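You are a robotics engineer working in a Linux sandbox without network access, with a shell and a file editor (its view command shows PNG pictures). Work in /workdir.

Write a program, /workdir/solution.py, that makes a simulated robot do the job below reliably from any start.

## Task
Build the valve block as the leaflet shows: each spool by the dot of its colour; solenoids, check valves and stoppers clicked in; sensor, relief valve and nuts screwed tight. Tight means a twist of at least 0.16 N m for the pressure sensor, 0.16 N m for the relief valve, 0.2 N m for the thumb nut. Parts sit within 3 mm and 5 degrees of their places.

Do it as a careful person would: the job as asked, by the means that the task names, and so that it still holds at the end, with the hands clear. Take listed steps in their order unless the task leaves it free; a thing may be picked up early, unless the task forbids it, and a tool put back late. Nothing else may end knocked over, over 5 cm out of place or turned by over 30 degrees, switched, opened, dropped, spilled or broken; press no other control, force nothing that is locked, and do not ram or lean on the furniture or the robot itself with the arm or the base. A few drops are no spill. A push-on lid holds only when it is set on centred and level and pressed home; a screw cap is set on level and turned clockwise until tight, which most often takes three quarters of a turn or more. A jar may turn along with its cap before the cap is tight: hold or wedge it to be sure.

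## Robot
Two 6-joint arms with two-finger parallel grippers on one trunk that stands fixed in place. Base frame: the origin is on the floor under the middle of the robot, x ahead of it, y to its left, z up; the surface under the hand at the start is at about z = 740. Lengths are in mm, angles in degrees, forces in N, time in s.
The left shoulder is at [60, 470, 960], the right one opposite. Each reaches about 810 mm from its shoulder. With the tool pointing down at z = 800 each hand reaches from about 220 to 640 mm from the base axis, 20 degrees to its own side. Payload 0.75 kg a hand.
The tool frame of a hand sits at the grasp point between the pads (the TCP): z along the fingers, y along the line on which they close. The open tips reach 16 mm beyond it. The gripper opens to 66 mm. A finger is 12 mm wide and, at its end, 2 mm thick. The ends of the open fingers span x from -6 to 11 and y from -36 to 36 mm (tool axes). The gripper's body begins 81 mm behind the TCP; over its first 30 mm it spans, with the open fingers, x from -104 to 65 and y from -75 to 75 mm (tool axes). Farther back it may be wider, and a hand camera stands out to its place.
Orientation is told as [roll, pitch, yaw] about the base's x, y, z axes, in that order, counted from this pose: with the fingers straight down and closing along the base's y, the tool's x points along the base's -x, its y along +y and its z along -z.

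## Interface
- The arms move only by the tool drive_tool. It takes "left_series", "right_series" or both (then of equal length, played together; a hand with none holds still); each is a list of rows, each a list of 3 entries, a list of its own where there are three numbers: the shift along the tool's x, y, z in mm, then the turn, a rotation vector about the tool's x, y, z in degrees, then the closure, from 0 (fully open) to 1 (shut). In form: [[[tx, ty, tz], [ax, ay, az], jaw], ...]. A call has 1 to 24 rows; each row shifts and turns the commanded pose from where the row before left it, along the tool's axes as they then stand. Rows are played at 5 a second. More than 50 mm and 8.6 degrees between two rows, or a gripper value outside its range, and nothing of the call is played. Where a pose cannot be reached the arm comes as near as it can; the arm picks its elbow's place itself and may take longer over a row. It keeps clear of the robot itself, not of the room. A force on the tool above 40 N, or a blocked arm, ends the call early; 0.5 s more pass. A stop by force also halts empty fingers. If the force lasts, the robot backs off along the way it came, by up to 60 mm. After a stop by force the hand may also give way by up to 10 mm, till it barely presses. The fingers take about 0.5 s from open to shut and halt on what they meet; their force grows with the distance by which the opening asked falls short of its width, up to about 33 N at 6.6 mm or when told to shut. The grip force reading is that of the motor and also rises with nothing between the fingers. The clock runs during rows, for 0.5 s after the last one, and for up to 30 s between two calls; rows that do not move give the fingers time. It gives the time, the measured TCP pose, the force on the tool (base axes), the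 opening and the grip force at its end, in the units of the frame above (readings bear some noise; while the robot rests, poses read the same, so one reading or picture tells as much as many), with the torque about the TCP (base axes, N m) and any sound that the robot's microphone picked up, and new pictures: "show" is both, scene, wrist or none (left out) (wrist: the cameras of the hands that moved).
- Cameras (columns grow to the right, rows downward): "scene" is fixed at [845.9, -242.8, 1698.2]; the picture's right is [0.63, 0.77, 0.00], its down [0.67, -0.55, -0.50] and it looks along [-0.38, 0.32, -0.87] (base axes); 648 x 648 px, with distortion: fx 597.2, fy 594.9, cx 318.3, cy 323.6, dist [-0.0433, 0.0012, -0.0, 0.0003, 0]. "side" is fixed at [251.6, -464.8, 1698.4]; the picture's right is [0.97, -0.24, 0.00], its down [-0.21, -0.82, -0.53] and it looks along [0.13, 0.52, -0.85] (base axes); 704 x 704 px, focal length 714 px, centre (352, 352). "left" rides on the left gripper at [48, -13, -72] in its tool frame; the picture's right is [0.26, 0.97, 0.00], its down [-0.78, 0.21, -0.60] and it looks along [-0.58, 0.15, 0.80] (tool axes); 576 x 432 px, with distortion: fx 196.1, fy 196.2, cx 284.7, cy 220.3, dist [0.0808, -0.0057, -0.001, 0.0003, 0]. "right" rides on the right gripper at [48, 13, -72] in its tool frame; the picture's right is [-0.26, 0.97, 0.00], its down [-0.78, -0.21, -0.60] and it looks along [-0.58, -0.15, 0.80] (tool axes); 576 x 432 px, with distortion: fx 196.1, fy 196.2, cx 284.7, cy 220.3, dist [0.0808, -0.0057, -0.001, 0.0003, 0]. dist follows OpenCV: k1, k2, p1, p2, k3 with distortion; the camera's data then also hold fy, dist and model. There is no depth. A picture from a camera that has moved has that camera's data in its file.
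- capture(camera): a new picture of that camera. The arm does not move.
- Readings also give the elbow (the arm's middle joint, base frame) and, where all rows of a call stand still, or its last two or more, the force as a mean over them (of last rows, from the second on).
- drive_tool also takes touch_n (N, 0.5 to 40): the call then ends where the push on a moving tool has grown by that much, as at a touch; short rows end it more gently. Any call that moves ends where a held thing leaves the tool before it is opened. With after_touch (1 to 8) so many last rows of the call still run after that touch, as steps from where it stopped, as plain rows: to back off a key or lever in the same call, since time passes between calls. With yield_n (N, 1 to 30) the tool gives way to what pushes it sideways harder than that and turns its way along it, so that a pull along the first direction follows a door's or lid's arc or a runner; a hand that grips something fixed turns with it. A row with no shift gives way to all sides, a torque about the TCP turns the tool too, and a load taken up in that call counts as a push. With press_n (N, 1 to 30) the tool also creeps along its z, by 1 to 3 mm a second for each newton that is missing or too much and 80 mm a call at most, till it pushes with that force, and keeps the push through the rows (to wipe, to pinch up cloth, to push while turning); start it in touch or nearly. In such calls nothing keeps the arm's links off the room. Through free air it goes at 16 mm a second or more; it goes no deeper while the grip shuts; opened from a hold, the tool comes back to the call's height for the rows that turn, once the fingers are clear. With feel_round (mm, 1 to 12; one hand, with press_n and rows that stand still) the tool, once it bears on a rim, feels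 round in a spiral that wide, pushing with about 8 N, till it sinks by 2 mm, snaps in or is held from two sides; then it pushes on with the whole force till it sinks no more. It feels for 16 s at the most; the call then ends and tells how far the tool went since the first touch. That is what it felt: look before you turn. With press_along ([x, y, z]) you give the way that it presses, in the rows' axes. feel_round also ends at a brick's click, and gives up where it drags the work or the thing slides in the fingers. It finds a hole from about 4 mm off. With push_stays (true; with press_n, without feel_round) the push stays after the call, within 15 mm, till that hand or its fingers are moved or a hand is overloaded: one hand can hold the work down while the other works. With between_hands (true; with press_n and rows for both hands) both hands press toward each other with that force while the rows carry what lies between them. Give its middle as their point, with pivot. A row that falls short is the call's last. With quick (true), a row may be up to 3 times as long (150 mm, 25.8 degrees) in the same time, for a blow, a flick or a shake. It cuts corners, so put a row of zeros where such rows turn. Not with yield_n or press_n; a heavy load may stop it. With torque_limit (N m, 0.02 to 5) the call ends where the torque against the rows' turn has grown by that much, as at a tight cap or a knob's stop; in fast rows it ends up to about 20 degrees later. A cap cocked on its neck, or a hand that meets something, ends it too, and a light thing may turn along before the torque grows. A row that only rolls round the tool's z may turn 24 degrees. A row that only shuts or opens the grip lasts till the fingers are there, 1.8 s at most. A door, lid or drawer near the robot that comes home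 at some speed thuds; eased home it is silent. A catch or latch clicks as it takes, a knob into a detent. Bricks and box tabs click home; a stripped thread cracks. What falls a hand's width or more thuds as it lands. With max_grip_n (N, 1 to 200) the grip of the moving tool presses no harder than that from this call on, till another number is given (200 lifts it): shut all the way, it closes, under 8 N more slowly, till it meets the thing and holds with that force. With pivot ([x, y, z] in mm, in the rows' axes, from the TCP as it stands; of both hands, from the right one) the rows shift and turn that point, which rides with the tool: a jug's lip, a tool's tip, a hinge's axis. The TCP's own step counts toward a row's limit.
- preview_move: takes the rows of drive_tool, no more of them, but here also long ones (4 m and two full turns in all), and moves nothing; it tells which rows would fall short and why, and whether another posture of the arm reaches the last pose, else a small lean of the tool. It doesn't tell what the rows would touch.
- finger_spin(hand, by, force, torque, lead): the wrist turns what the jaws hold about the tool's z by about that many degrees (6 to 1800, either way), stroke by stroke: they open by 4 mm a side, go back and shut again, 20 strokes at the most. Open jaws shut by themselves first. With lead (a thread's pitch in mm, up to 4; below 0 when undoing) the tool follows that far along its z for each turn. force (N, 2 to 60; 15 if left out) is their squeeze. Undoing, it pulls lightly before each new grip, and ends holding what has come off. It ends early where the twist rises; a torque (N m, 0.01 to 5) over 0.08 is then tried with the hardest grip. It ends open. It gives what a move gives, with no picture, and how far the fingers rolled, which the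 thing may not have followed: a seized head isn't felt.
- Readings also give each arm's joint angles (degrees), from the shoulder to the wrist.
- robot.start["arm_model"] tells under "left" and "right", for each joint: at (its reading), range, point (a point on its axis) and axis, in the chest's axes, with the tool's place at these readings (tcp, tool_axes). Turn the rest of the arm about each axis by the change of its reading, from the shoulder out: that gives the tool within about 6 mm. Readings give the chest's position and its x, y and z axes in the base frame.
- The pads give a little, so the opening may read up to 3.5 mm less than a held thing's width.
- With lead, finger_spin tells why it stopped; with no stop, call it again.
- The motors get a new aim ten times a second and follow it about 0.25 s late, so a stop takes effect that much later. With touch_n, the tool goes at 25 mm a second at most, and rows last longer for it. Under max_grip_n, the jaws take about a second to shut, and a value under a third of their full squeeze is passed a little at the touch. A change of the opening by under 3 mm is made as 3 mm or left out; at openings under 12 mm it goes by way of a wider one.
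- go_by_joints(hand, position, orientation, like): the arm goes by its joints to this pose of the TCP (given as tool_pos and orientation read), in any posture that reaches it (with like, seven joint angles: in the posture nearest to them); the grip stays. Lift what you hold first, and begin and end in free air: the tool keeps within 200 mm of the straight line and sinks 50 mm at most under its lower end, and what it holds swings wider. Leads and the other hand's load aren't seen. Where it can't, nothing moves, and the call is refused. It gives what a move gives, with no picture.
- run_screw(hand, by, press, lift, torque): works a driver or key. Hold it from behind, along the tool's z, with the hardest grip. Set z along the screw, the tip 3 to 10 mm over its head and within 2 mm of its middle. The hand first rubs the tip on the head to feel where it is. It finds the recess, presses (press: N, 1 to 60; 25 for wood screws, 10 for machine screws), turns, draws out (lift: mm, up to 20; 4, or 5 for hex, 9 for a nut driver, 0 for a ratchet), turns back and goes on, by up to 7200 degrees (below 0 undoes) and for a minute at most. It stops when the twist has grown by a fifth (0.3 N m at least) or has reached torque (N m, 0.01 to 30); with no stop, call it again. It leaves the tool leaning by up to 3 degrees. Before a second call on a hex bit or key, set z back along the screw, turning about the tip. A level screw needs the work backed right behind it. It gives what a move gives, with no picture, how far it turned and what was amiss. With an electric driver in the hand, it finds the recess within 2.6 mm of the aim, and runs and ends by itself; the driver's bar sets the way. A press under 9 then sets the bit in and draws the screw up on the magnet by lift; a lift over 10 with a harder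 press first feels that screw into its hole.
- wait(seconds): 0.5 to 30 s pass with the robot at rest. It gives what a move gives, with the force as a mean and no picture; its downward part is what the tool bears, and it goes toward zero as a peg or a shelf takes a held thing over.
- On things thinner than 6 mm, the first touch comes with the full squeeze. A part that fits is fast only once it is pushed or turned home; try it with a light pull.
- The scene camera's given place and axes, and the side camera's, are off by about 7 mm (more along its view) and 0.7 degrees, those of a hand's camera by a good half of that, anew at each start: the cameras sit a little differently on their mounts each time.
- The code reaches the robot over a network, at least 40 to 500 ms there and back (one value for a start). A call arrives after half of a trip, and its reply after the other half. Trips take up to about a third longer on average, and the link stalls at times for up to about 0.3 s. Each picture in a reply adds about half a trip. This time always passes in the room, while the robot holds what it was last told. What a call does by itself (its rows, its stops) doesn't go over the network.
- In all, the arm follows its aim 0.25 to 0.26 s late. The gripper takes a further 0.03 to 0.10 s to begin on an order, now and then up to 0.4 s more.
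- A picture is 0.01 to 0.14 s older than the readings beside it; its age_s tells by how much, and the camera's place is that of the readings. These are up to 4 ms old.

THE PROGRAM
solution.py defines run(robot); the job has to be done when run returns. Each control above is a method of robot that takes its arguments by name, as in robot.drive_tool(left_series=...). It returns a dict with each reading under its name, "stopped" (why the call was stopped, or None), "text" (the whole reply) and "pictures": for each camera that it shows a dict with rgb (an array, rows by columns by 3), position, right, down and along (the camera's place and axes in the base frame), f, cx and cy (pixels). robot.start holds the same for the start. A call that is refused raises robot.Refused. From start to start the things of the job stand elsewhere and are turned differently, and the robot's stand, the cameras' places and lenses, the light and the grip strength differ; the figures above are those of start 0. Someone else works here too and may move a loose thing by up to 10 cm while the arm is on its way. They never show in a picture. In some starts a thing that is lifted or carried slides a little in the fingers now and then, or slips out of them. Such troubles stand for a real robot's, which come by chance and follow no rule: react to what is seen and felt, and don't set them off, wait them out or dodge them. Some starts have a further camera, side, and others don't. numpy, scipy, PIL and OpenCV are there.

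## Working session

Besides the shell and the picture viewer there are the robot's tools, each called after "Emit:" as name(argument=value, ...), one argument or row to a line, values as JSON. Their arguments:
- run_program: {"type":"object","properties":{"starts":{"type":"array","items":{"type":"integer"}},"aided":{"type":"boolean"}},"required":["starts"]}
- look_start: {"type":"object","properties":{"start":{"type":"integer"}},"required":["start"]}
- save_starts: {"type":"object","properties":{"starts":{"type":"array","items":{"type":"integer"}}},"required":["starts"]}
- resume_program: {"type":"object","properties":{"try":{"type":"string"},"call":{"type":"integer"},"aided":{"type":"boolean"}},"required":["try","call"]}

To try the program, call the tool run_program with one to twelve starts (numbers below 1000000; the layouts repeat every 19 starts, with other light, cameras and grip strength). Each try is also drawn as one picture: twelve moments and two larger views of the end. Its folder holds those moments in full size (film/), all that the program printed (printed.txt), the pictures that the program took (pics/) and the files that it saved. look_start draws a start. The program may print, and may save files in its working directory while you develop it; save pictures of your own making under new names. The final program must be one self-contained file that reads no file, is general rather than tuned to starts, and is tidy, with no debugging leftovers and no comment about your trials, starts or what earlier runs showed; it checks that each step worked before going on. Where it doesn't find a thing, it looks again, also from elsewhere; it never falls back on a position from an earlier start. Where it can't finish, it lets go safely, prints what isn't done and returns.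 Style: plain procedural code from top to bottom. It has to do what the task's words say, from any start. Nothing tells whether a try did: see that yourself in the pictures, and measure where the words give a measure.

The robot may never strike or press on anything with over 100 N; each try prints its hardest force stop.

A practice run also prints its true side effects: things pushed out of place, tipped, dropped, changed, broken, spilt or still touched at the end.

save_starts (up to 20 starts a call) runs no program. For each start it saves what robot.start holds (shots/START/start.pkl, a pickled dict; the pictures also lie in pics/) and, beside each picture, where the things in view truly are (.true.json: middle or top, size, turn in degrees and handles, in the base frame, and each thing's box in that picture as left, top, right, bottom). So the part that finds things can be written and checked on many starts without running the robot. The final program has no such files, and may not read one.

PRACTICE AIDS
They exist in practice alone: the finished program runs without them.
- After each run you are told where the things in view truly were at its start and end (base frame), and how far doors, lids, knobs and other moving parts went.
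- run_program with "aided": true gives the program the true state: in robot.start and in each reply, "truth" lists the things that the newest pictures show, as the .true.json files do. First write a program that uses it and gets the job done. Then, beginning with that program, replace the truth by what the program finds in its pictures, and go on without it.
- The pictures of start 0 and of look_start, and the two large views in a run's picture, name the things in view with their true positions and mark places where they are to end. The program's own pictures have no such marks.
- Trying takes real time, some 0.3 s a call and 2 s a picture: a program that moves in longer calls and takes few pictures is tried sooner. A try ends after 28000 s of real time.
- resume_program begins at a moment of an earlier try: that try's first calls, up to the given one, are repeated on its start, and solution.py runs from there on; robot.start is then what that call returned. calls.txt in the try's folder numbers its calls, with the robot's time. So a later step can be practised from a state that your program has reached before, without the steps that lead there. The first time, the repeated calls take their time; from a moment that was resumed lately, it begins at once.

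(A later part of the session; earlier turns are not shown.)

Emit:
run_program(
  starts=[135,131,245,243,264],
  aided=true,
)

```text
start 135: the program ran to its end; ended at 1164 s after 536 calls; force stops 0; side effects: none; picture: runs/040_start135/film.png
truly, at the start (base frame, mm): red spool middle [377.0, 124.0, 764.0], turned -147.0 degrees; blue spool middle [346.0, 316.0, 764.0], turned -95.0 degrees; red spool middle [362.0, 9.0, 764.0], turned -95.0 degrees; blue spool middle [277.0, 120.0, 764.0], turned 116.0 degrees; oil strainer middle [277.0, -314.0, 763.0], turned 135.0 degrees; retaining strap middle [320.0, -100.0, 758.0], turned -90.0 degrees; shift solenoid middle [540.0, 329.0, 754.0], turned 47.0 degrees; shift solenoid middle [329.0, 134.0, 754.0], turned 102.0 degrees; shift solenoid middle [598.0, -138.0, 754.0], turned 9.0 degrees; shift solenoid middle [556.0, -43.0, 754.0], turned -116.0 degrees; check valve middle [371.0, -250.0, 748.0], turned -98.0 degrees; port stopper middle [319.0, -362.0, 751.0], turned 158.0 degrees; thumb nut middle [489.0, -444.0, 769.0], turned 170.0 degrees; check valve middle [304.0, -245.0, 748.0], turned 11.0 degrees; port stopper middle [362.0, -425.0, 751.0], turned 135.0 degrees; thumb nut middle [519.0, -496.0, 769.0], turned 130.0 degrees
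truly, at the end (base frame, mm): red spool middle [467.0, -34.0, 784.0], turned -164.0 degrees; blue spool middle [467.0, -166.0, 784.0], turned 37.0 degrees; red spool middle [467.0, -122.0, 784.0], turned -117.0 degrees; blue spool middle [467.0, -78.0, 784.0], turned 94.0 degrees; oil strainer middle [417.0, -10.0, 784.0], turned 179.0 degrees; retaining strap middle [467.0, -100.0, 840.0], turned -90.0 degrees; shift solenoid middle [467.0, -166.0, 820.0], turned 125.0 degrees; shift solenoid middle [467.0, -34.0, 820.0], turned 86.0 degrees; shift solenoid middle [467.0, -122.0, 820.0], turned -102.0 degrees; shift solenoid middle [467.0, -78.0, 820.0], turned 32.0 degrees; check valve middle [371.0, -250.0, 748.0], turned -98.0 degrees; port stopper middle [319.0, -362.0, 751.0], turned 158.0 degrees; thumb nut middle [467.0, -4.0, 857.0], turned -174.0 degrees; check valve middle [304.0, -245.0, 748.0], turned 11.0 degrees; port stopper middle [362.0, -425.0, 751.0], turned 135.0 degrees; thumb nut middle [467.0, -196.0, 857.0], turned 132.0 degrees
The nut is tight after 2205 degrees.
The nut is tight after 2355 degrees.
The sensor is tight after 1102 degrees.
The relief valve is tight after 1095 degrees.
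Not done: check valve, check valve, stopper, stopper

start 131: the program ran to its end; ended at 234 s after 54 calls; force stops 2, the hardest at 46 N; side effects: none; picture: runs/040_start131/film.png
truly, at the start (base frame, mm): red spool middle [351.0, 111.0, 764.0], turned -116.0 degrees; blue spool middle [554.0, 317.0, 764.0], turned 138.0 degrees; red spool middle [392.0, 96.0, 764.0], turned 19.0 degrees; blue spool middle [269.0, 163.0, 764.0], turned 166.0 degrees; oil strainer middle [347.0, -399.0, 763.0], turned 4.0 degrees; retaining strap middle [320.0, -100.0, 758.0], turned -90.0 degrees; shift solenoid middle [273.0, 68.0, 754.0], turned -86.0 degrees; shift solenoid middle [668.0, 110.0, 754.0], turned -4.0 degrees; shift solenoid middle [300.0, 328.0, 754.0], turned 7.0 degrees; shift solenoid middle [624.0, 195.0, 754.0], turned -33.0 degrees; check valve middle [454.0, -250.0, 748.0], turned -131.0 degrees; port stopper middle [614.0, -352.0, 751.0], turned 102.0 degrees; thumb nut middle [503.0, -346.0, 769.0], turned 64.0 degrees; check valve middle [567.0, -371.0, 748.0], turned 41.0 degrees; port stopper middle [303.0, -277.0, 751.0], turned 69.0 degrees; thumb nut middle [508.0, -535.0, 753.0], turned 82.0 degrees
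truly, at the end (base frame, mm): red spool middle [351.0, 111.0, 764.0], turned -116.0 degrees; blue spool middle [554.0, 317.0, 764.0], turned 138.0 degrees; red spool middle [392.0, 96.0, 764.0], turned 19.0 degrees; blue spool middle [269.0, 163.0, 764.0], turned 166.0 degrees; oil strainer middle [347.0, -399.0, 763.0], turned 4.0 degrees; retaining strap middle [320.0, -100.0, 758.0], turned -90.0 degrees; shift solenoid middle [273.0, 68.0, 754.0], turned -86.0 degrees; shift solenoid middle [668.0, 110.0, 754.0], turned -4.0 degrees; shift solenoid middle [300.0, 328.0, 754.0], turned 7.0 degrees; shift solenoid middle [624.0, 195.0, 754.0], turned -33.0 degrees; check valve middle [454.0, -250.0, 748.0], turned -131.0 degrees; port stopper middle [614.0, -352.0, 751.0], turned 102.0 degrees; thumb nut middle [503.0, -346.0, 769.0], turned 64.0 degrees; check valve middle [567.0, -371.0, 748.0], turned 41.0 degrees; port stopper middle [303.0, -277.0, 751.0], turned 69.0 degrees; thumb nut middle [508.0, -535.0, 753.0], turned 82.0 degrees
Not done: red spool, red spool, blue spool, blue spool, solenoid, solenoid, solenoid, solenoid, strap, nut, nut, strainer, sensor, relief valve, check valve, check valve, stopper, stopper

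start 245: the program ran to its end; ended at 227 s after 52 calls; force stops 0; side effects: none; picture: runs/040_start245/film.png
truly, at the start (base frame, mm): red spool middle [351.0, 111.0, 764.0], turned -116.0 degrees; blue spool middle [554.0, 317.0, 764.0], turned 138.0 degrees; red spool middle [392.0, 96.0, 764.0], turned 19.0 degrees; blue spool middle [269.0, 163.0, 764.0], turned 166.0 degrees; oil strainer middle [347.0, -399.0, 763.0], turned 4.0 degrees; retaining strap middle [320.0, -100.0, 758.0], turned -90.0 degrees; shift solenoid middle [273.0, 68.0, 754.0], turned -86.0 degrees; shift solenoid middle [668.0, 110.0, 754.0], turned -4.0 degrees; shift solenoid middle [300.0, 328.0, 754.0], turned 7.0 degrees; shift solenoid middle [624.0, 195.0, 754.0], turned -33.0 degrees; check valve middle [454.0, -250.0, 748.0], turned -131.0 degrees; port stopper middle [614.0, -352.0, 751.0], turned 102.0 degrees; thumb nut middle [503.0, -346.0, 769.0], turned 64.0 degrees; check valve middle [567.0, -371.0, 748.0], turned 41.0 degrees; port stopper middle [303.0, -277.0, 751.0], turned 69.0 degrees; thumb nut middle [508.0, -535.0, 753.0], turned 82.0 degrees
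truly, at the end (base frame, mm): red spool middle [351.0, 111.0, 764.0], turned -116.0 degrees; blue spool middle [554.0, 317.0, 764.0], turned 138.0 degrees; red spool middle [392.0, 96.0, 764.0], turned 19.0 degrees; blue spool middle [269.0, 163.0, 764.0], turned 166.0 degrees; oil strainer middle [347.0, -399.0, 763.0], turned 4.0 degrees; retaining strap middle [320.0, -100.0, 758.0], turned -90.0 degrees; shift solenoid middle [273.0, 68.0, 754.0], turned -86.0 degrees; shift solenoid middle [668.0, 110.0, 754.0], turned -4.0 degrees; shift solenoid middle [300.0, 328.0, 754.0], turned 7.0 degrees; shift solenoid middle [624.0, 195.0, 754.0], turned -33.0 degrees; check valve middle [330.0, -447.0, 748.0], turned -131.0 degrees; port stopper middle [614.0, -352.0, 751.0], turned 102.0 degrees; thumb nut middle [503.0, -346.0, 769.0], turned 64.0 degrees; check valve middle [567.0, -371.0, 748.0], turned 41.0 degrees; port stopper middle [303.0, -277.0, 751.0], turned 69.0 degrees; thumb nut middle [508.0, -535.0, 753.0], turned 82.0 degrees
Not done: red spool, red spool, blue spool, blue spool, solenoid, solenoid, solenoid, solenoid, strap, nut, nut, strainer, sensor, relief valve, check valve, check valve, stopper, stopper

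start 243: the program ran to its end; ended at 169 s after 31 calls; force stops 0; side effects: none; picture: runs/040_start243/film.png
truly, at the start (base frame, mm): red spool middle [273.0, 271.0, 764.0], turned -98.0 degrees; blue spool middle [388.0, 370.0, 764.0], turned -138.0 degrees; red spool middle [366.0, 119.0, 764.0], turned 28.0 degrees; blue spool middle [423.0, 292.0, 764.0], turned 131.0 degrees; oil strainer middle [366.0, -181.0, 763.0], turned -94.0 degrees; retaining strap middle [320.0, 0.0, 758.0], turned -90.0 degrees; shift solenoid middle [635.0, 182.0, 754.0], turned 26.0 degrees; shift solenoid middle [537.0, 423.0, 754.0], turned 53.0 degrees; shift solenoid middle [290.0, 162.0, 754.0], turned -136.0 degrees; shift solenoid middle [621.0, 371.0, 754.0], turned -37.0 degrees; check valve middle [608.0, -36.0, 748.0], turned -128.0 degrees; port stopper middle [260.0, -235.0, 751.0], turned 145.0 degrees; thumb nut middle [603.0, -97.0, 753.0], turned 95.0 degrees; check valve middle [458.0, -278.0, 759.0], turned -90.0 degrees; port stopper middle [455.0, -149.0, 752.0], turned 147.0 degrees; thumb nut middle [331.0, -223.0, 753.0], turned -27.0 degrees
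truly, at the end (base frame, mm): red spool middle [273.0, 271.0, 764.0], turned -98.0 degrees; blue spool middle [388.0, 370.0, 764.0], turned -138.0 degrees; red spool middle [366.0, 119.0, 764.0], turned 28.0 degrees; blue spool middle [423.0, 292.0, 764.0], turned 131.0 degrees; oil strainer middle [366.0, -181.0, 763.0], turned -94.0 degrees; retaining strap middle [320.0, 0.0, 758.0], turned -90.0 degrees; shift solenoid middle [635.0, 182.0, 754.0], turned 26.0 degrees; shift solenoid middle [537.0, 423.0, 754.0], turned 53.0 degrees; shift solenoid middle [290.0, 162.0, 754.0], turned -136.0 degrees; shift solenoid middle [621.0, 371.0, 754.0], turned -37.0 degrees; check valve middle [608.0, -36.0, 748.0], turned -128.0 degrees; port stopper middle [260.0, -235.0, 751.0], turned 145.0 degrees; thumb nut middle [603.0, -97.0, 753.0], turned 95.0 degrees; check valve middle [458.0, -278.0, 759.0], turned -90.0 degrees; port stopper middle [455.0, -149.0, 752.0], turned 147.0 degrees; thumb nut middle [331.0, -223.0, 753.0], turned -27.0 degrees
Not done: red spool, red spool, blue spool, blue spool, solenoid, solenoid, solenoid, solenoid, strap, nut, nut, strainer, sensor, relief valve, check valve, check valve, stopper, stopper

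start 264: the program ran to its end; ended at 275 s after 68 calls; force stops 1, the hardest at 40 N; side effects: none; picture: runs/040_start264/film.png
truly, at the start (base frame, mm): red spool middle [351.0, 111.0, 764.0], turned -116.0 degrees; blue spool middle [554.0, 317.0, 764.0], turned 138.0 degrees; red spool middle [392.0, 97.0, 764.0], turned 19.0 degrees; blue spool middle [269.0, 163.0, 764.0], turned 166.0 degrees; oil strainer middle [348.0, -399.0, 763.0], turned 4.0 degrees; retaining strap middle [320.0, -100.0, 758.0], turned -90.0 degrees; shift solenoid middle [273.0, 68.0, 754.0], turned -86.0 degrees; shift solenoid middle [668.0, 111.0, 754.0], turned -4.0 degrees; shift solenoid middle [300.0, 328.0, 754.0], turned 7.0 degrees; shift solenoid middle [624.0, 195.0, 754.0], turned -32.0 degrees; check valve middle [455.0, -250.0, 748.0], turned -131.0 degrees; port stopper middle [614.0, -352.0, 751.0], turned 102.0 degrees; thumb nut middle [503.0, -346.0, 769.0], turned 64.0 degrees; check valve middle [567.0, -371.0, 748.0], turned 41.0 degrees; port stopper middle [303.0, -277.0, 751.0], turned 69.0 degrees; thumb nut middle [508.0, -535.0, 753.0], turned 82.0 degrees
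truly, at the end (base frame, mm): red spool middle [351.0, 111.0, 764.0], turned -116.0 degrees; blue spool middle [554.0, 317.0, 764.0], turned 138.0 degrees; red spool middle [392.0, 97.0, 764.0], turned 19.0 degrees; blue spool middle [269.0, 163.0, 764.0], turned 166.0 degrees; oil strainer middle [348.0, -399.0, 763.0], turned 4.0 degrees; retaining strap middle [320.0, -100.0, 758.0], turned -90.0 degrees; shift solenoid middle [273.0, 68.0, 754.0], turned -86.0 degrees; shift solenoid middle [668.0, 111.0, 754.0], turned -4.0 degrees; shift solenoid middle [300.0, 328.0, 754.0], turned 7.0 degrees; shift solenoid middle [624.0, 195.0, 754.0], turned -32.0 degrees; check valve middle [338.0, -476.0, 748.0], turned -130.0 degrees; port stopper middle [614.0, -352.0, 751.0], turned 102.0 degrees; thumb nut middle [503.0, -346.0, 769.0], turned 64.0 degrees; check valve middle [567.0, -371.0, 748.0], turned 41.0 degrees; port stopper middle [303.0, -277.0, 751.0], turned 69.0 degrees; thumb nut middle [508.0, -535.0, 753.0], turned 82.0 degrees
Not done: red spool, red spool, blue spool, blue spool, solenoid, solenoid, solenoid, solenoid, strap, nut, nut, strainer, sensor, relief valve, check valve, check valve, stopper, stopper
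```

```bash
cd /workdir; sed -n '/fetch_early/,$p' runs/040_start131/log.txt | cut -c1-170 | head -90; echo; sed -n '/fetch_early/,$p' runs/040_start264/log.txt | cut -c1-170 | head -70
```

```text
[33|149] fetch_early [10]
[33|149]  set_aside <check valve 455,-248,746 t80 y-5 sh0.57>
[33|149]   look_before <right check valve 455,-248,746 b-0E cost 0/34 -> table 276,-590,748>
[34|180]    . r 0 -144.1,-461.6,229.0 m 1.3,-0.9,5.7 F -0,0,1 T0.05 w66.0     
[35|183]    . l 14 -145.1,660.4,224.7 m 0.3,1.2,1.4 F 1,0,2 T-0.01 w66.0     
[36|188]    . r 18 -9.8,-60.7,30.3 m -1.2,3.3,3.1 F -2,-0,1 T-0.03 w66.0    PIC 
[37|191]    . r 12 9.2,-144.7,9.1 m -0.6,0.9,2.2 F 0,1,1 T-0.01 w66.0    PIC 
[37|191]    review [2] <check valve 455,-248,746 t80 y-5 sh0.57>
[37|191]     measure <check valve 454,-249,748 t90 y-1 sh0.48 sn0.75> 2 e 0.9,-0.3,-0.5 t80 y-131
[37|191]    = look_before False 
[37|191]  set_aside <check valve 454,-249,748 t90 y-1 sh0.48>
[37|191]   look_before <right check valve 454,-249,748 b-0E cost 0/26 -> table 332,-450,748>
[38|194]    . r 0 9.1,-144.8,8.7 m -0.7,0.8,1.8 F 0,0,0 T0.00 w66.0     
[39|196]    . r 5 8.5,-144.7,5.3 m -0.6,-0.1,0.1 F -3,-1,1 T0.03 w66.0    PIC 
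[39|196]    review [2] <check valve 454,-249,748 t90 y-1 sh0.48>
[39|196]     measure <check valve 455,-249,748 t90 y1 sh0.46 sn0.78> 2 e 0.6,-0.2,-0.5 t80 y-131
[39|196]    = look_before True 
[39|196]   take_up <right check valve 455,-249,748 b-0E cost 0/26 -> table 332,-450,748>
[40|199]    . r 6 12.0,-144.0,-17.2 m 2.8,0.7,5.5 F -2,-3,9 T0.15 w48.0     
[41|201]    . r 7 12.2,-145.8,-17.3 m 3.1,-1.1,5.5 F -5,-6,18 T0.27 w48.0     
[42|203]    . r 7 7.6,-145.4,-25.6 m -1.5,-0.7,-2.9 F -4,-3,13 T0.14 w48.0     
[43|205]    . r 5 10.8,-144.1,-26.4 m 1.6,0.5,13.3 F -18,-14,29 T0.59 w48.0     
[44|206]    . r 0 11.0,-144.3,-25.8 m 1.7,0.3,13.9 F -2,-0,3 T0.13 w48.0     
[45|207]    . r 1 10.7,-144.0,-26.2 m 1.6,0.6,16.0 F -3,-1,5 T0.23 w48.0 stopped in row 1 (right hand): the force on the tool passed its limit at 42 N (the reading    
[46|208]    . r 0 10.3,-144.3,-25.9 m 1.2,0.3,16.3 F -1,-1,-0 T-0.01 w48.0     
[47|210]    . r 1 11.3,-144.2,-26.1 m 2.2,0.5,18.6 F -2,-1,4 T0.17 w48.0 stopped in row 1 (right hand): the force on the tool passed its limit at 46 N (the reading    
[48|210]    . r 0 10.7,-144.1,-26.1 m 1.6,0.5,18.7 F -1,0,-1 T0.02 w48.0     
[49|212]    . r 6 7.3,-146.1,9.8 m -2.9,-1.6,-9.2 F -1,-1,-1 T0.00 w48.0     
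[49|212]    TROUBLE the fingers did not get down beside the check valve
[49|212]  set_aside <check valve 455,-249,748 t90 y1 sh0.46>
[49|212]   look_before <right check valve 455,-249,748 b180E cost 0/29 -> table 304,-632,748>
[50|215]    . r 0 7.9,-145.8,11.0 m -2.3,-1.4,-8.0 F 1,1,1 T-0.03 w48.0     
[51|221]    . r 24 -12.9,-171.9,35.6 m 4.6,23.6,25.3 F 1,-0,0 T0.07 w66.0     
[52|224]    . r 10 -17.5,-195.7,9.9 m -0.1,-0.2,-0.4 F 0,0,2 T0.05 w66.0    PIC 
[53|227]    . r 11 8.3,-150.7,5.7 m -0.9,1.1,-0.4 F -2,-1,1 T-0.05 w66.0    PIC 
[53|227]    review [2] <check valve 455,-249,748 t90 y1 sh0.46>
[53|227]     measure <check valve 456,-250,746 t81 y-4 sh0.49 sn0.71> 2 e -0.4,0.3,1.5 t80 y-131
[53|227]    = look_before False 
[54|234] . r 12 -144.1,-460.7,224.3 m 1.3,0.1,1.0 F 2,1,0 T-0.03 w66.0     
[54|234] END rss 293 {'survey': 32, 'review': 1, 'look_before': 2, 'set_aside': 6, 'take_up': 0, 'fetch_early': 15}
cpu 48

[33|160] fetch_early [10]
[33|160]  set_aside <check valve 455,-249,748 t90 y5 sh0.56>
[33|160]   look_before <right check valve 455,-249,748 b-0E[-7  0] cost 0/29 -> table 343,-476,748>
[34|191]    . r 0 -148.2,-462.2,224.3 m -2.2,-1.1,0.8 F -1,-0,0 T0.01 w65.9     
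[35|194]    . l 9 -145.7,660.0,223.9 m 0.4,1.1,0.4 F 2,0,0 T0.03 w65.9     
[36|198]    . r 17 25.4,-189.7,16.6 m -1.0,0.4,-1.3 F -2,-0,1 T0.07 w65.9    PIC 
[37|202]    . r 12 10.2,-144.0,5.2 m 0.7,1.1,-0.2 F -2,-1,1 T0.01 w65.9    PIC 
[38|206]    . r 12 5.2,-71.2,37.9 m -0.3,0.8,0.4 F -4,-4,0 T-0.04 w65.9    PIC 
[39|209]    . r 10 10.1,-145.7,6.3 m 0.6,-0.6,0.9 F -0,1,1 T0.03 w65.9     
[39|209]    review [3] <check valve 455,-249,748 t90 y5 sh0.56>
[39|209]     measure <check valve 455,-249,748 t90 y-1 sh0.57 sn0.78> 1 e 1.3,0.2,-0.7 t80 y-131
[39|209]    = look_before True 
[39|209]   take_up <right check valve 455,-249,748 b-0E[-7  0] cost 0/29 -> table 343,-476,748>
[40|212]    . r 6 13.5,-146.7,-16.6 m 4.0,-1.6,6.0 F -4,-4,13 T0.23 w49.0     
[41|214]    . r 7 12.3,-142.8,-17.2 m 2.8,2.3,5.4 F -4,-3,16 T0.20 w49.0     
[42|216]    . r 7 11.5,-143.9,-17.0 m 1.9,1.2,5.6 F -6,-5,20 T0.31 w49.0     
[43|218]    . r 5 16.5,-140.2,-18.3 m 6.8,4.8,21.2 F -14,-10,33 T0.56 w49.0     
[44|219]    . r 0 16.2,-140.3,-17.9 m 6.5,4.7,21.6 F -2,-0,2 T0.09 w49.0     
[45|220]    . r 1 17.3,-139.2,-18.8 m 7.7,5.8,23.3 F -13,-10,34 T0.55 w49.0     
[46|221]    . r 0 17.1,-138.5,-18.3 m 7.5,6.5,23.8 F -2,-1,3 T0.09 w49.0 stopped (right hand): the force on the tool passed its limit at 40 N (the readings are fro    
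[47|222]    . r 2 18.3,-138.7,-18.9 m 8.7,6.3,25.7 F -9,-6,39 T0.32 w49.3     
[48|224]    . r 0 17.7,-138.5,-18.2 m 8.1,6.5,26.4 F -1,-0,-0 T0.01 w49.0     
[49|226]    . r 6 10.9,-137.9,18.1 m -5.0,0.6,-8.6 F -1,-0,-0 T-0.02 w49.0     
[49|226]    TROUBLE the fingers did not get down beside the check valve
[49|226]  set_aside <check valve 455,-249,748 t90 y5 sh0.57>
[49|226]   look_before <right check valve 455,-249,748 b180E[0 7] cost 0/31 -> table 343,-476,748>
[50|230]    . r 0 11.3,-137.7,19.0 m -4.6,0.8,-7.7 F -0,0,-0 T0.01 w49.0     
[51|236]    . r 24 -11.7,-168.8,48.7 m 9.8,29.7,42.4 F 1,0,0 T0.05 w65.9     
[52|238]    . r 9 -20.8,-199.0,5.8 m 0.7,-0.5,-0.4 F 0,-0,0 T0.03 w65.9    PIC 
[53|242]    . r 11 2.2,-154.5,5.2 m -0.4,-0.3,-0.9 F -2,-2,1 T0.06 w65.9    PIC 
[53|242]    review [2] <check valve 455,-249,748 t90 y5 sh0.57>
[53|242]     measure <check valve 457,-249,748 t81 y-0 sh0.43 sn0.75> 2 e 0.1,-0.1,-0.2 t80 y-131
[53|242]    = look_before False 
[53|242]  set_aside <check valve 457,-249,748 t81 y-0 sh0.43>
[53|242]   look_before <right check valve 457,-249,748 b180E cost 0/33 -> table 343,-476,748>
[54|245]    . r 0 2.3,-153.9,5.2 m -0.3,0.4,-1.0 F 0,0,-1 T-0.03 w65.9     
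[55|247]    . r 4 1.3,-150.8,7.7 m 0.0,1.0,0.8 F 2,2,-0 T0.00 w65.9    PIC 
[55|247]    review [2] <check valve 457,-249,748 t81 y-0 sh0.43>
[55|247]     measure <check valve 456,-249,748 t79 y-2 sh0.46 sn0.74> 2 e 0.3,-0.2,-0.1 t80 y-131
[55|247]    = look_before True 
[55|247]   take_up <right check valve 457,-249,748 b180E cost 0/33 -> table 343,-476,748>
[56|250]    . r 6 7.8,-150.8,-19.5 m 2.0,1.1,1.1 F -0,-1,1 T0.01 w44.0     
[57|252]    . r 7 3.6,-153.0,-21.9 m -2.3,-1.2,-1.2 F -3,-1,1 T0.01 w44.0     
[58|254]    . r 7 5.0,-152.2,-21.7 m -0.9,-0.4,-1.0 F -2,-1,1 T0.00 w44.0     
[59|256]    . r 5 8.1,-152.7,-37.2 m -0.5,-0.9,0.3 F -6,-3,5 T0.15 w44.2     
[60|258]    . r 3 8.4,-152.6,-37.9 m -0.3,-0.8,-0.5 F -6,-4,5 T0.23 w28.8     
[61|260]    . r 6 0.8,-152.6,5.4 m -0.3,0.1,-1.1 F 2,0,-2 T-0.02 w28.8     e 0.0,0.6,-0.1 t82 y-127
[61|260]   put_down right <check valve 343,-476,748 t90 y0> 0.0,1.0,-0.0
[62|262]    . r 8 -101.6,-379.0,8.4 m 1.4,0.0,0.2 F 2,-1,-1 T-0.01 w28.8    PIC e 0.3,0.5,0.1 t91 y-86
[63|264]    . r 4 -103.2,-379.1,-29.5 m -0.2,-0.1,0.3 F 0,-0,2 T0.04 w28.8     e 0.9,0.6,-0.0 t91 y-85
[64|266]    . r 4 -104.0,-379.6,-37.5 m -1.1,-0.6,2.3 F -6,-0,16 T0.00 w28.8     e 0.7,1.1,-0.0 t91 y-86
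[65|267]    . r 1 -103.5,-379.5,-37.3 m 0.5,0.1,0.2 F 0,-1,4 T-0.05 w28.8     e 0.3,1.0,-0.2 t91 y-87
[66|268]    . r 2 -103.4,-380.3,-37.3 m 0.6,-0.8,0.1 F 0,-0,-0 T0.00 w37.8     e -1.8,1.9,-0.2 t80 y-130
[67|270]    . r 6 -102.9,-380.6,7.7 m 0.4,-0.4,0.1 F -0,-0,-2 T0.00 w37.8     
[68|275] . r 12 -146.3,-460.5,222.8 m -0.3,0.6,-0.6 F -0,0,-1 T-0.03 w37.8     
[68|275] END rss 277 {'survey': 35, 'review': 1, 'look_before': 3, 'take_up': 1, 'set_aside': 7, 'put_down': 0, 'fetch_early': 14}
cpu 49
```

```bash
cd /workdir && awk '/take_up <right relief|look_before <right relief/{f=1} f' runs/040_start135/log.txt | cut -c1-150 | head -50
```

```text
[473|1054]  look_before <right relief valve 520,-348,772 b0 cost 0/0 -> seat 415,-188,805>
[474|1055]   . r 0 -30.0,88.6,80.1 m -0.2,-0.3,0.4 F 2,2,-0 T0.03 w31.5     nt
[475|1060]   . r 20 91.7,-323.3,7.5 m 1.0,-1.6,0.8 F 0,-0,0 T0.03 w66.1    PIC 
[476|1064]   . r 17 81.9,-248.5,48.2 m 0.8,0.4,0.3 F 3,1,-1 T-0.04 w66.1    PIC 
[476|1064]   review [2] <relief valve 520,-348,772 t0 y160 sh0.64>
[476|1064]    measure <relief valve 520,-348,771 t0 y47 sh0.62 sn1.00> 2 nt
[476|1064]   = look_before True 
[476|1064]  take_up <right relief valve 520,-348,771 b0 cost 0/0 -> seat 415,-188,805>
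[477|1067]   . r 6 81.7,-248.2,17.8 m 0.0,0.5,-0.2 F 0,0,1 T0.05 w46.0     
[478|1069]   . r 5 82.1,-247.8,1.7 m 0.5,0.8,0.7 F 0,-1,1 T0.01 w46.0     
[479|1070]   . r 3 82.4,-247.6,1.5 m 0.8,1.0,0.5 F 1,-0,6 T0.02 w25.5     
[480|1072]   . r 6 80.8,-247.8,44.8 m -1.6,-0.3,-1.7 F 0,-1,-3 T0.02 w25.5     nt
[480|1072]  put_in right <relief valve 415,-188,805 t0 y0> -0.3,1.0,0.0
[481|1074]   . r 9 -25.8,-87.3,80.6 m -2.7,1.9,-1.9 F -0,-1,1 T0.02 w25.5    PIC nt
[481|1074]   lead_in right relief valve 418.8,-187.1,853.0
[481|1074]    find_hole right relief valve 418.8,-187.1,853.0
[482|1076]     . r 6 -22.9,-88.3,61.8 m 0.2,0.9,0.3 F 0,-0,-0 T0.03 w25.5     nt
[483|1078]     . r 7 -23.4,-90.2,61.1 m -0.3,-1.1,-0.4 F -0,-0,-0 T0.02 w25.5     nt
[484|1080]     . r 7 -24.1,-88.5,61.0 m -1.0,0.7,-0.6 F 0,-0,0 T0.03 w25.5     nt
[485|1081]     . r 4 -24.2,-88.5,50.9 m -1.1,0.6,0.3 F -0,0,0 T0.00 w25.5     nt
[485|1081]     = find_hole 418.8,-187.1,853.0 
[486|1082]    . r 3 -23.9,-88.1,40.7 m -0.9,1.1,0.2 F -0,1,1 T0.00 w25.5     nt
[486|1082]    = lead_in True 
[486|1082]   held_by_hole right
[487|1083]    . r 1 -23.7,-88.6,40.7 m 0.2,-0.5,-0.0 F 0,0,-1 T-0.03 w25.5     nt
[488|1084]    . r 3 -23.1,-87.7,40.3 m 2.1,-4.8,-0.4 F -1,-4,0 T0.04 w25.5     nt
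[489|1086]    . r 3 -22.9,-90.9,40.8 m -0.8,3.5,0.1 F 2,3,-2 T-0.05 w25.5     nt
[490|1086]    . r 1 -23.4,-89.5,40.1 m 0.1,-0.0,-0.6 F -1,-2,0 T0.05 w25.5     nt
[490|1086]    = held_by_hole True 
[491|1087]   . r 1 -23.4,-88.8,40.0 m -0.0,0.7,-0.1 F -0,1,-1 T-0.02 w25.5     nt
[492|1088]   . r 2 -22.7,-88.6,40.4 m 0.6,0.9,0.3 F 0,0,-0 T-0.02 w34.6     nt
[493|1090]   . r 7 -22.6,-89.7,85.2 m 0.0,-0.8,-0.2 F -0,-0,-2 T0.01 w34.6    PIC nt
[493|1090]   SEATED <relief valve 415,-188,810 t0 y0 sh0.50 sn0.91>
[493|1090]  screw_tight <relief valve 415,-188,810 t0 y0>
[493|1090]   turning_grasp <relief valve 415,-188,810 t0 y0>
[493|1090]    = turning_grasp [3] 
[494|1092]   . r 3 -26.2,-90.4,85.6 m 1.0,-0.3,0.1 F 3,2,-0 T-0.03 w34.6     nt
[495|1094]   . r 6 -26.8,-90.7,60.7 m 0.4,-0.4,0.2 F 1,-1,1 T0.05 w34.6     nt
[496|1095]   . r 5 -26.7,-89.5,40.5 m 0.4,0.7,0.0 F 1,0,0 T0.01 w34.6     nt
[497|1097]   . r 4 -26.0,-90.6,40.4 m 1.1,-0.4,1.2 F 2,-0,6 T0.04 w25.5     nt
[498|1098]   . r 5 -26.0,-90.2,38.8 m 1.1,0.1,-0.4 F 2,0,0 T-0.02 w34.6     nt
[499|1100]   . r 4 -26.1,-90.9,38.7 m 1.1,-0.6,-0.4 F 3,1,-1 T0.07 w25.5     nt
[500|1102]   . r 5 -25.9,-89.9,38.7 m 1.2,0.4,-0.5 F 2,1,-1 T-0.05 w34.6     nt
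[501|1104]   . r 4 -26.1,-91.0,38.3 m 0.8,-0.9,-0.9 F 1,1,-1 T0.07 w25.5     nt
[502|1105]   . r 5 -26.2,-90.9,38.7 m 0.7,-0.8,-0.5 F -1,-0,-1 T-0.05 w34.6     nt
[503|1107]   . r 4 -26.8,-90.1,38.3 m 0.3,0.1,-0.2 F -0,-2,3 T0.07 w25.5     nt
[504|1109]   . r 5 -26.0,-89.3,38.1 m 1.1,0.8,-0.4 F 2,1,-0 T0.00 w34.6     nt
[505|1111]   . r 4 -25.0,-91.3,37.9 m 1.8,-1.3,-0.6 F 1,-1,1 T0.05 w25.5     nt
[506|1112]   . r 5 -25.8,-91.0,37.8 m 1.0,-1.0,-0.7 F 0,-1,-0 T-0.04 w34.6     nt
[507|1114]   . r 4 -25.6,-91.3,37.6 m 1.6,-1.1,-0.6 F 4,1,3 T0.09 w25.5     nt
```

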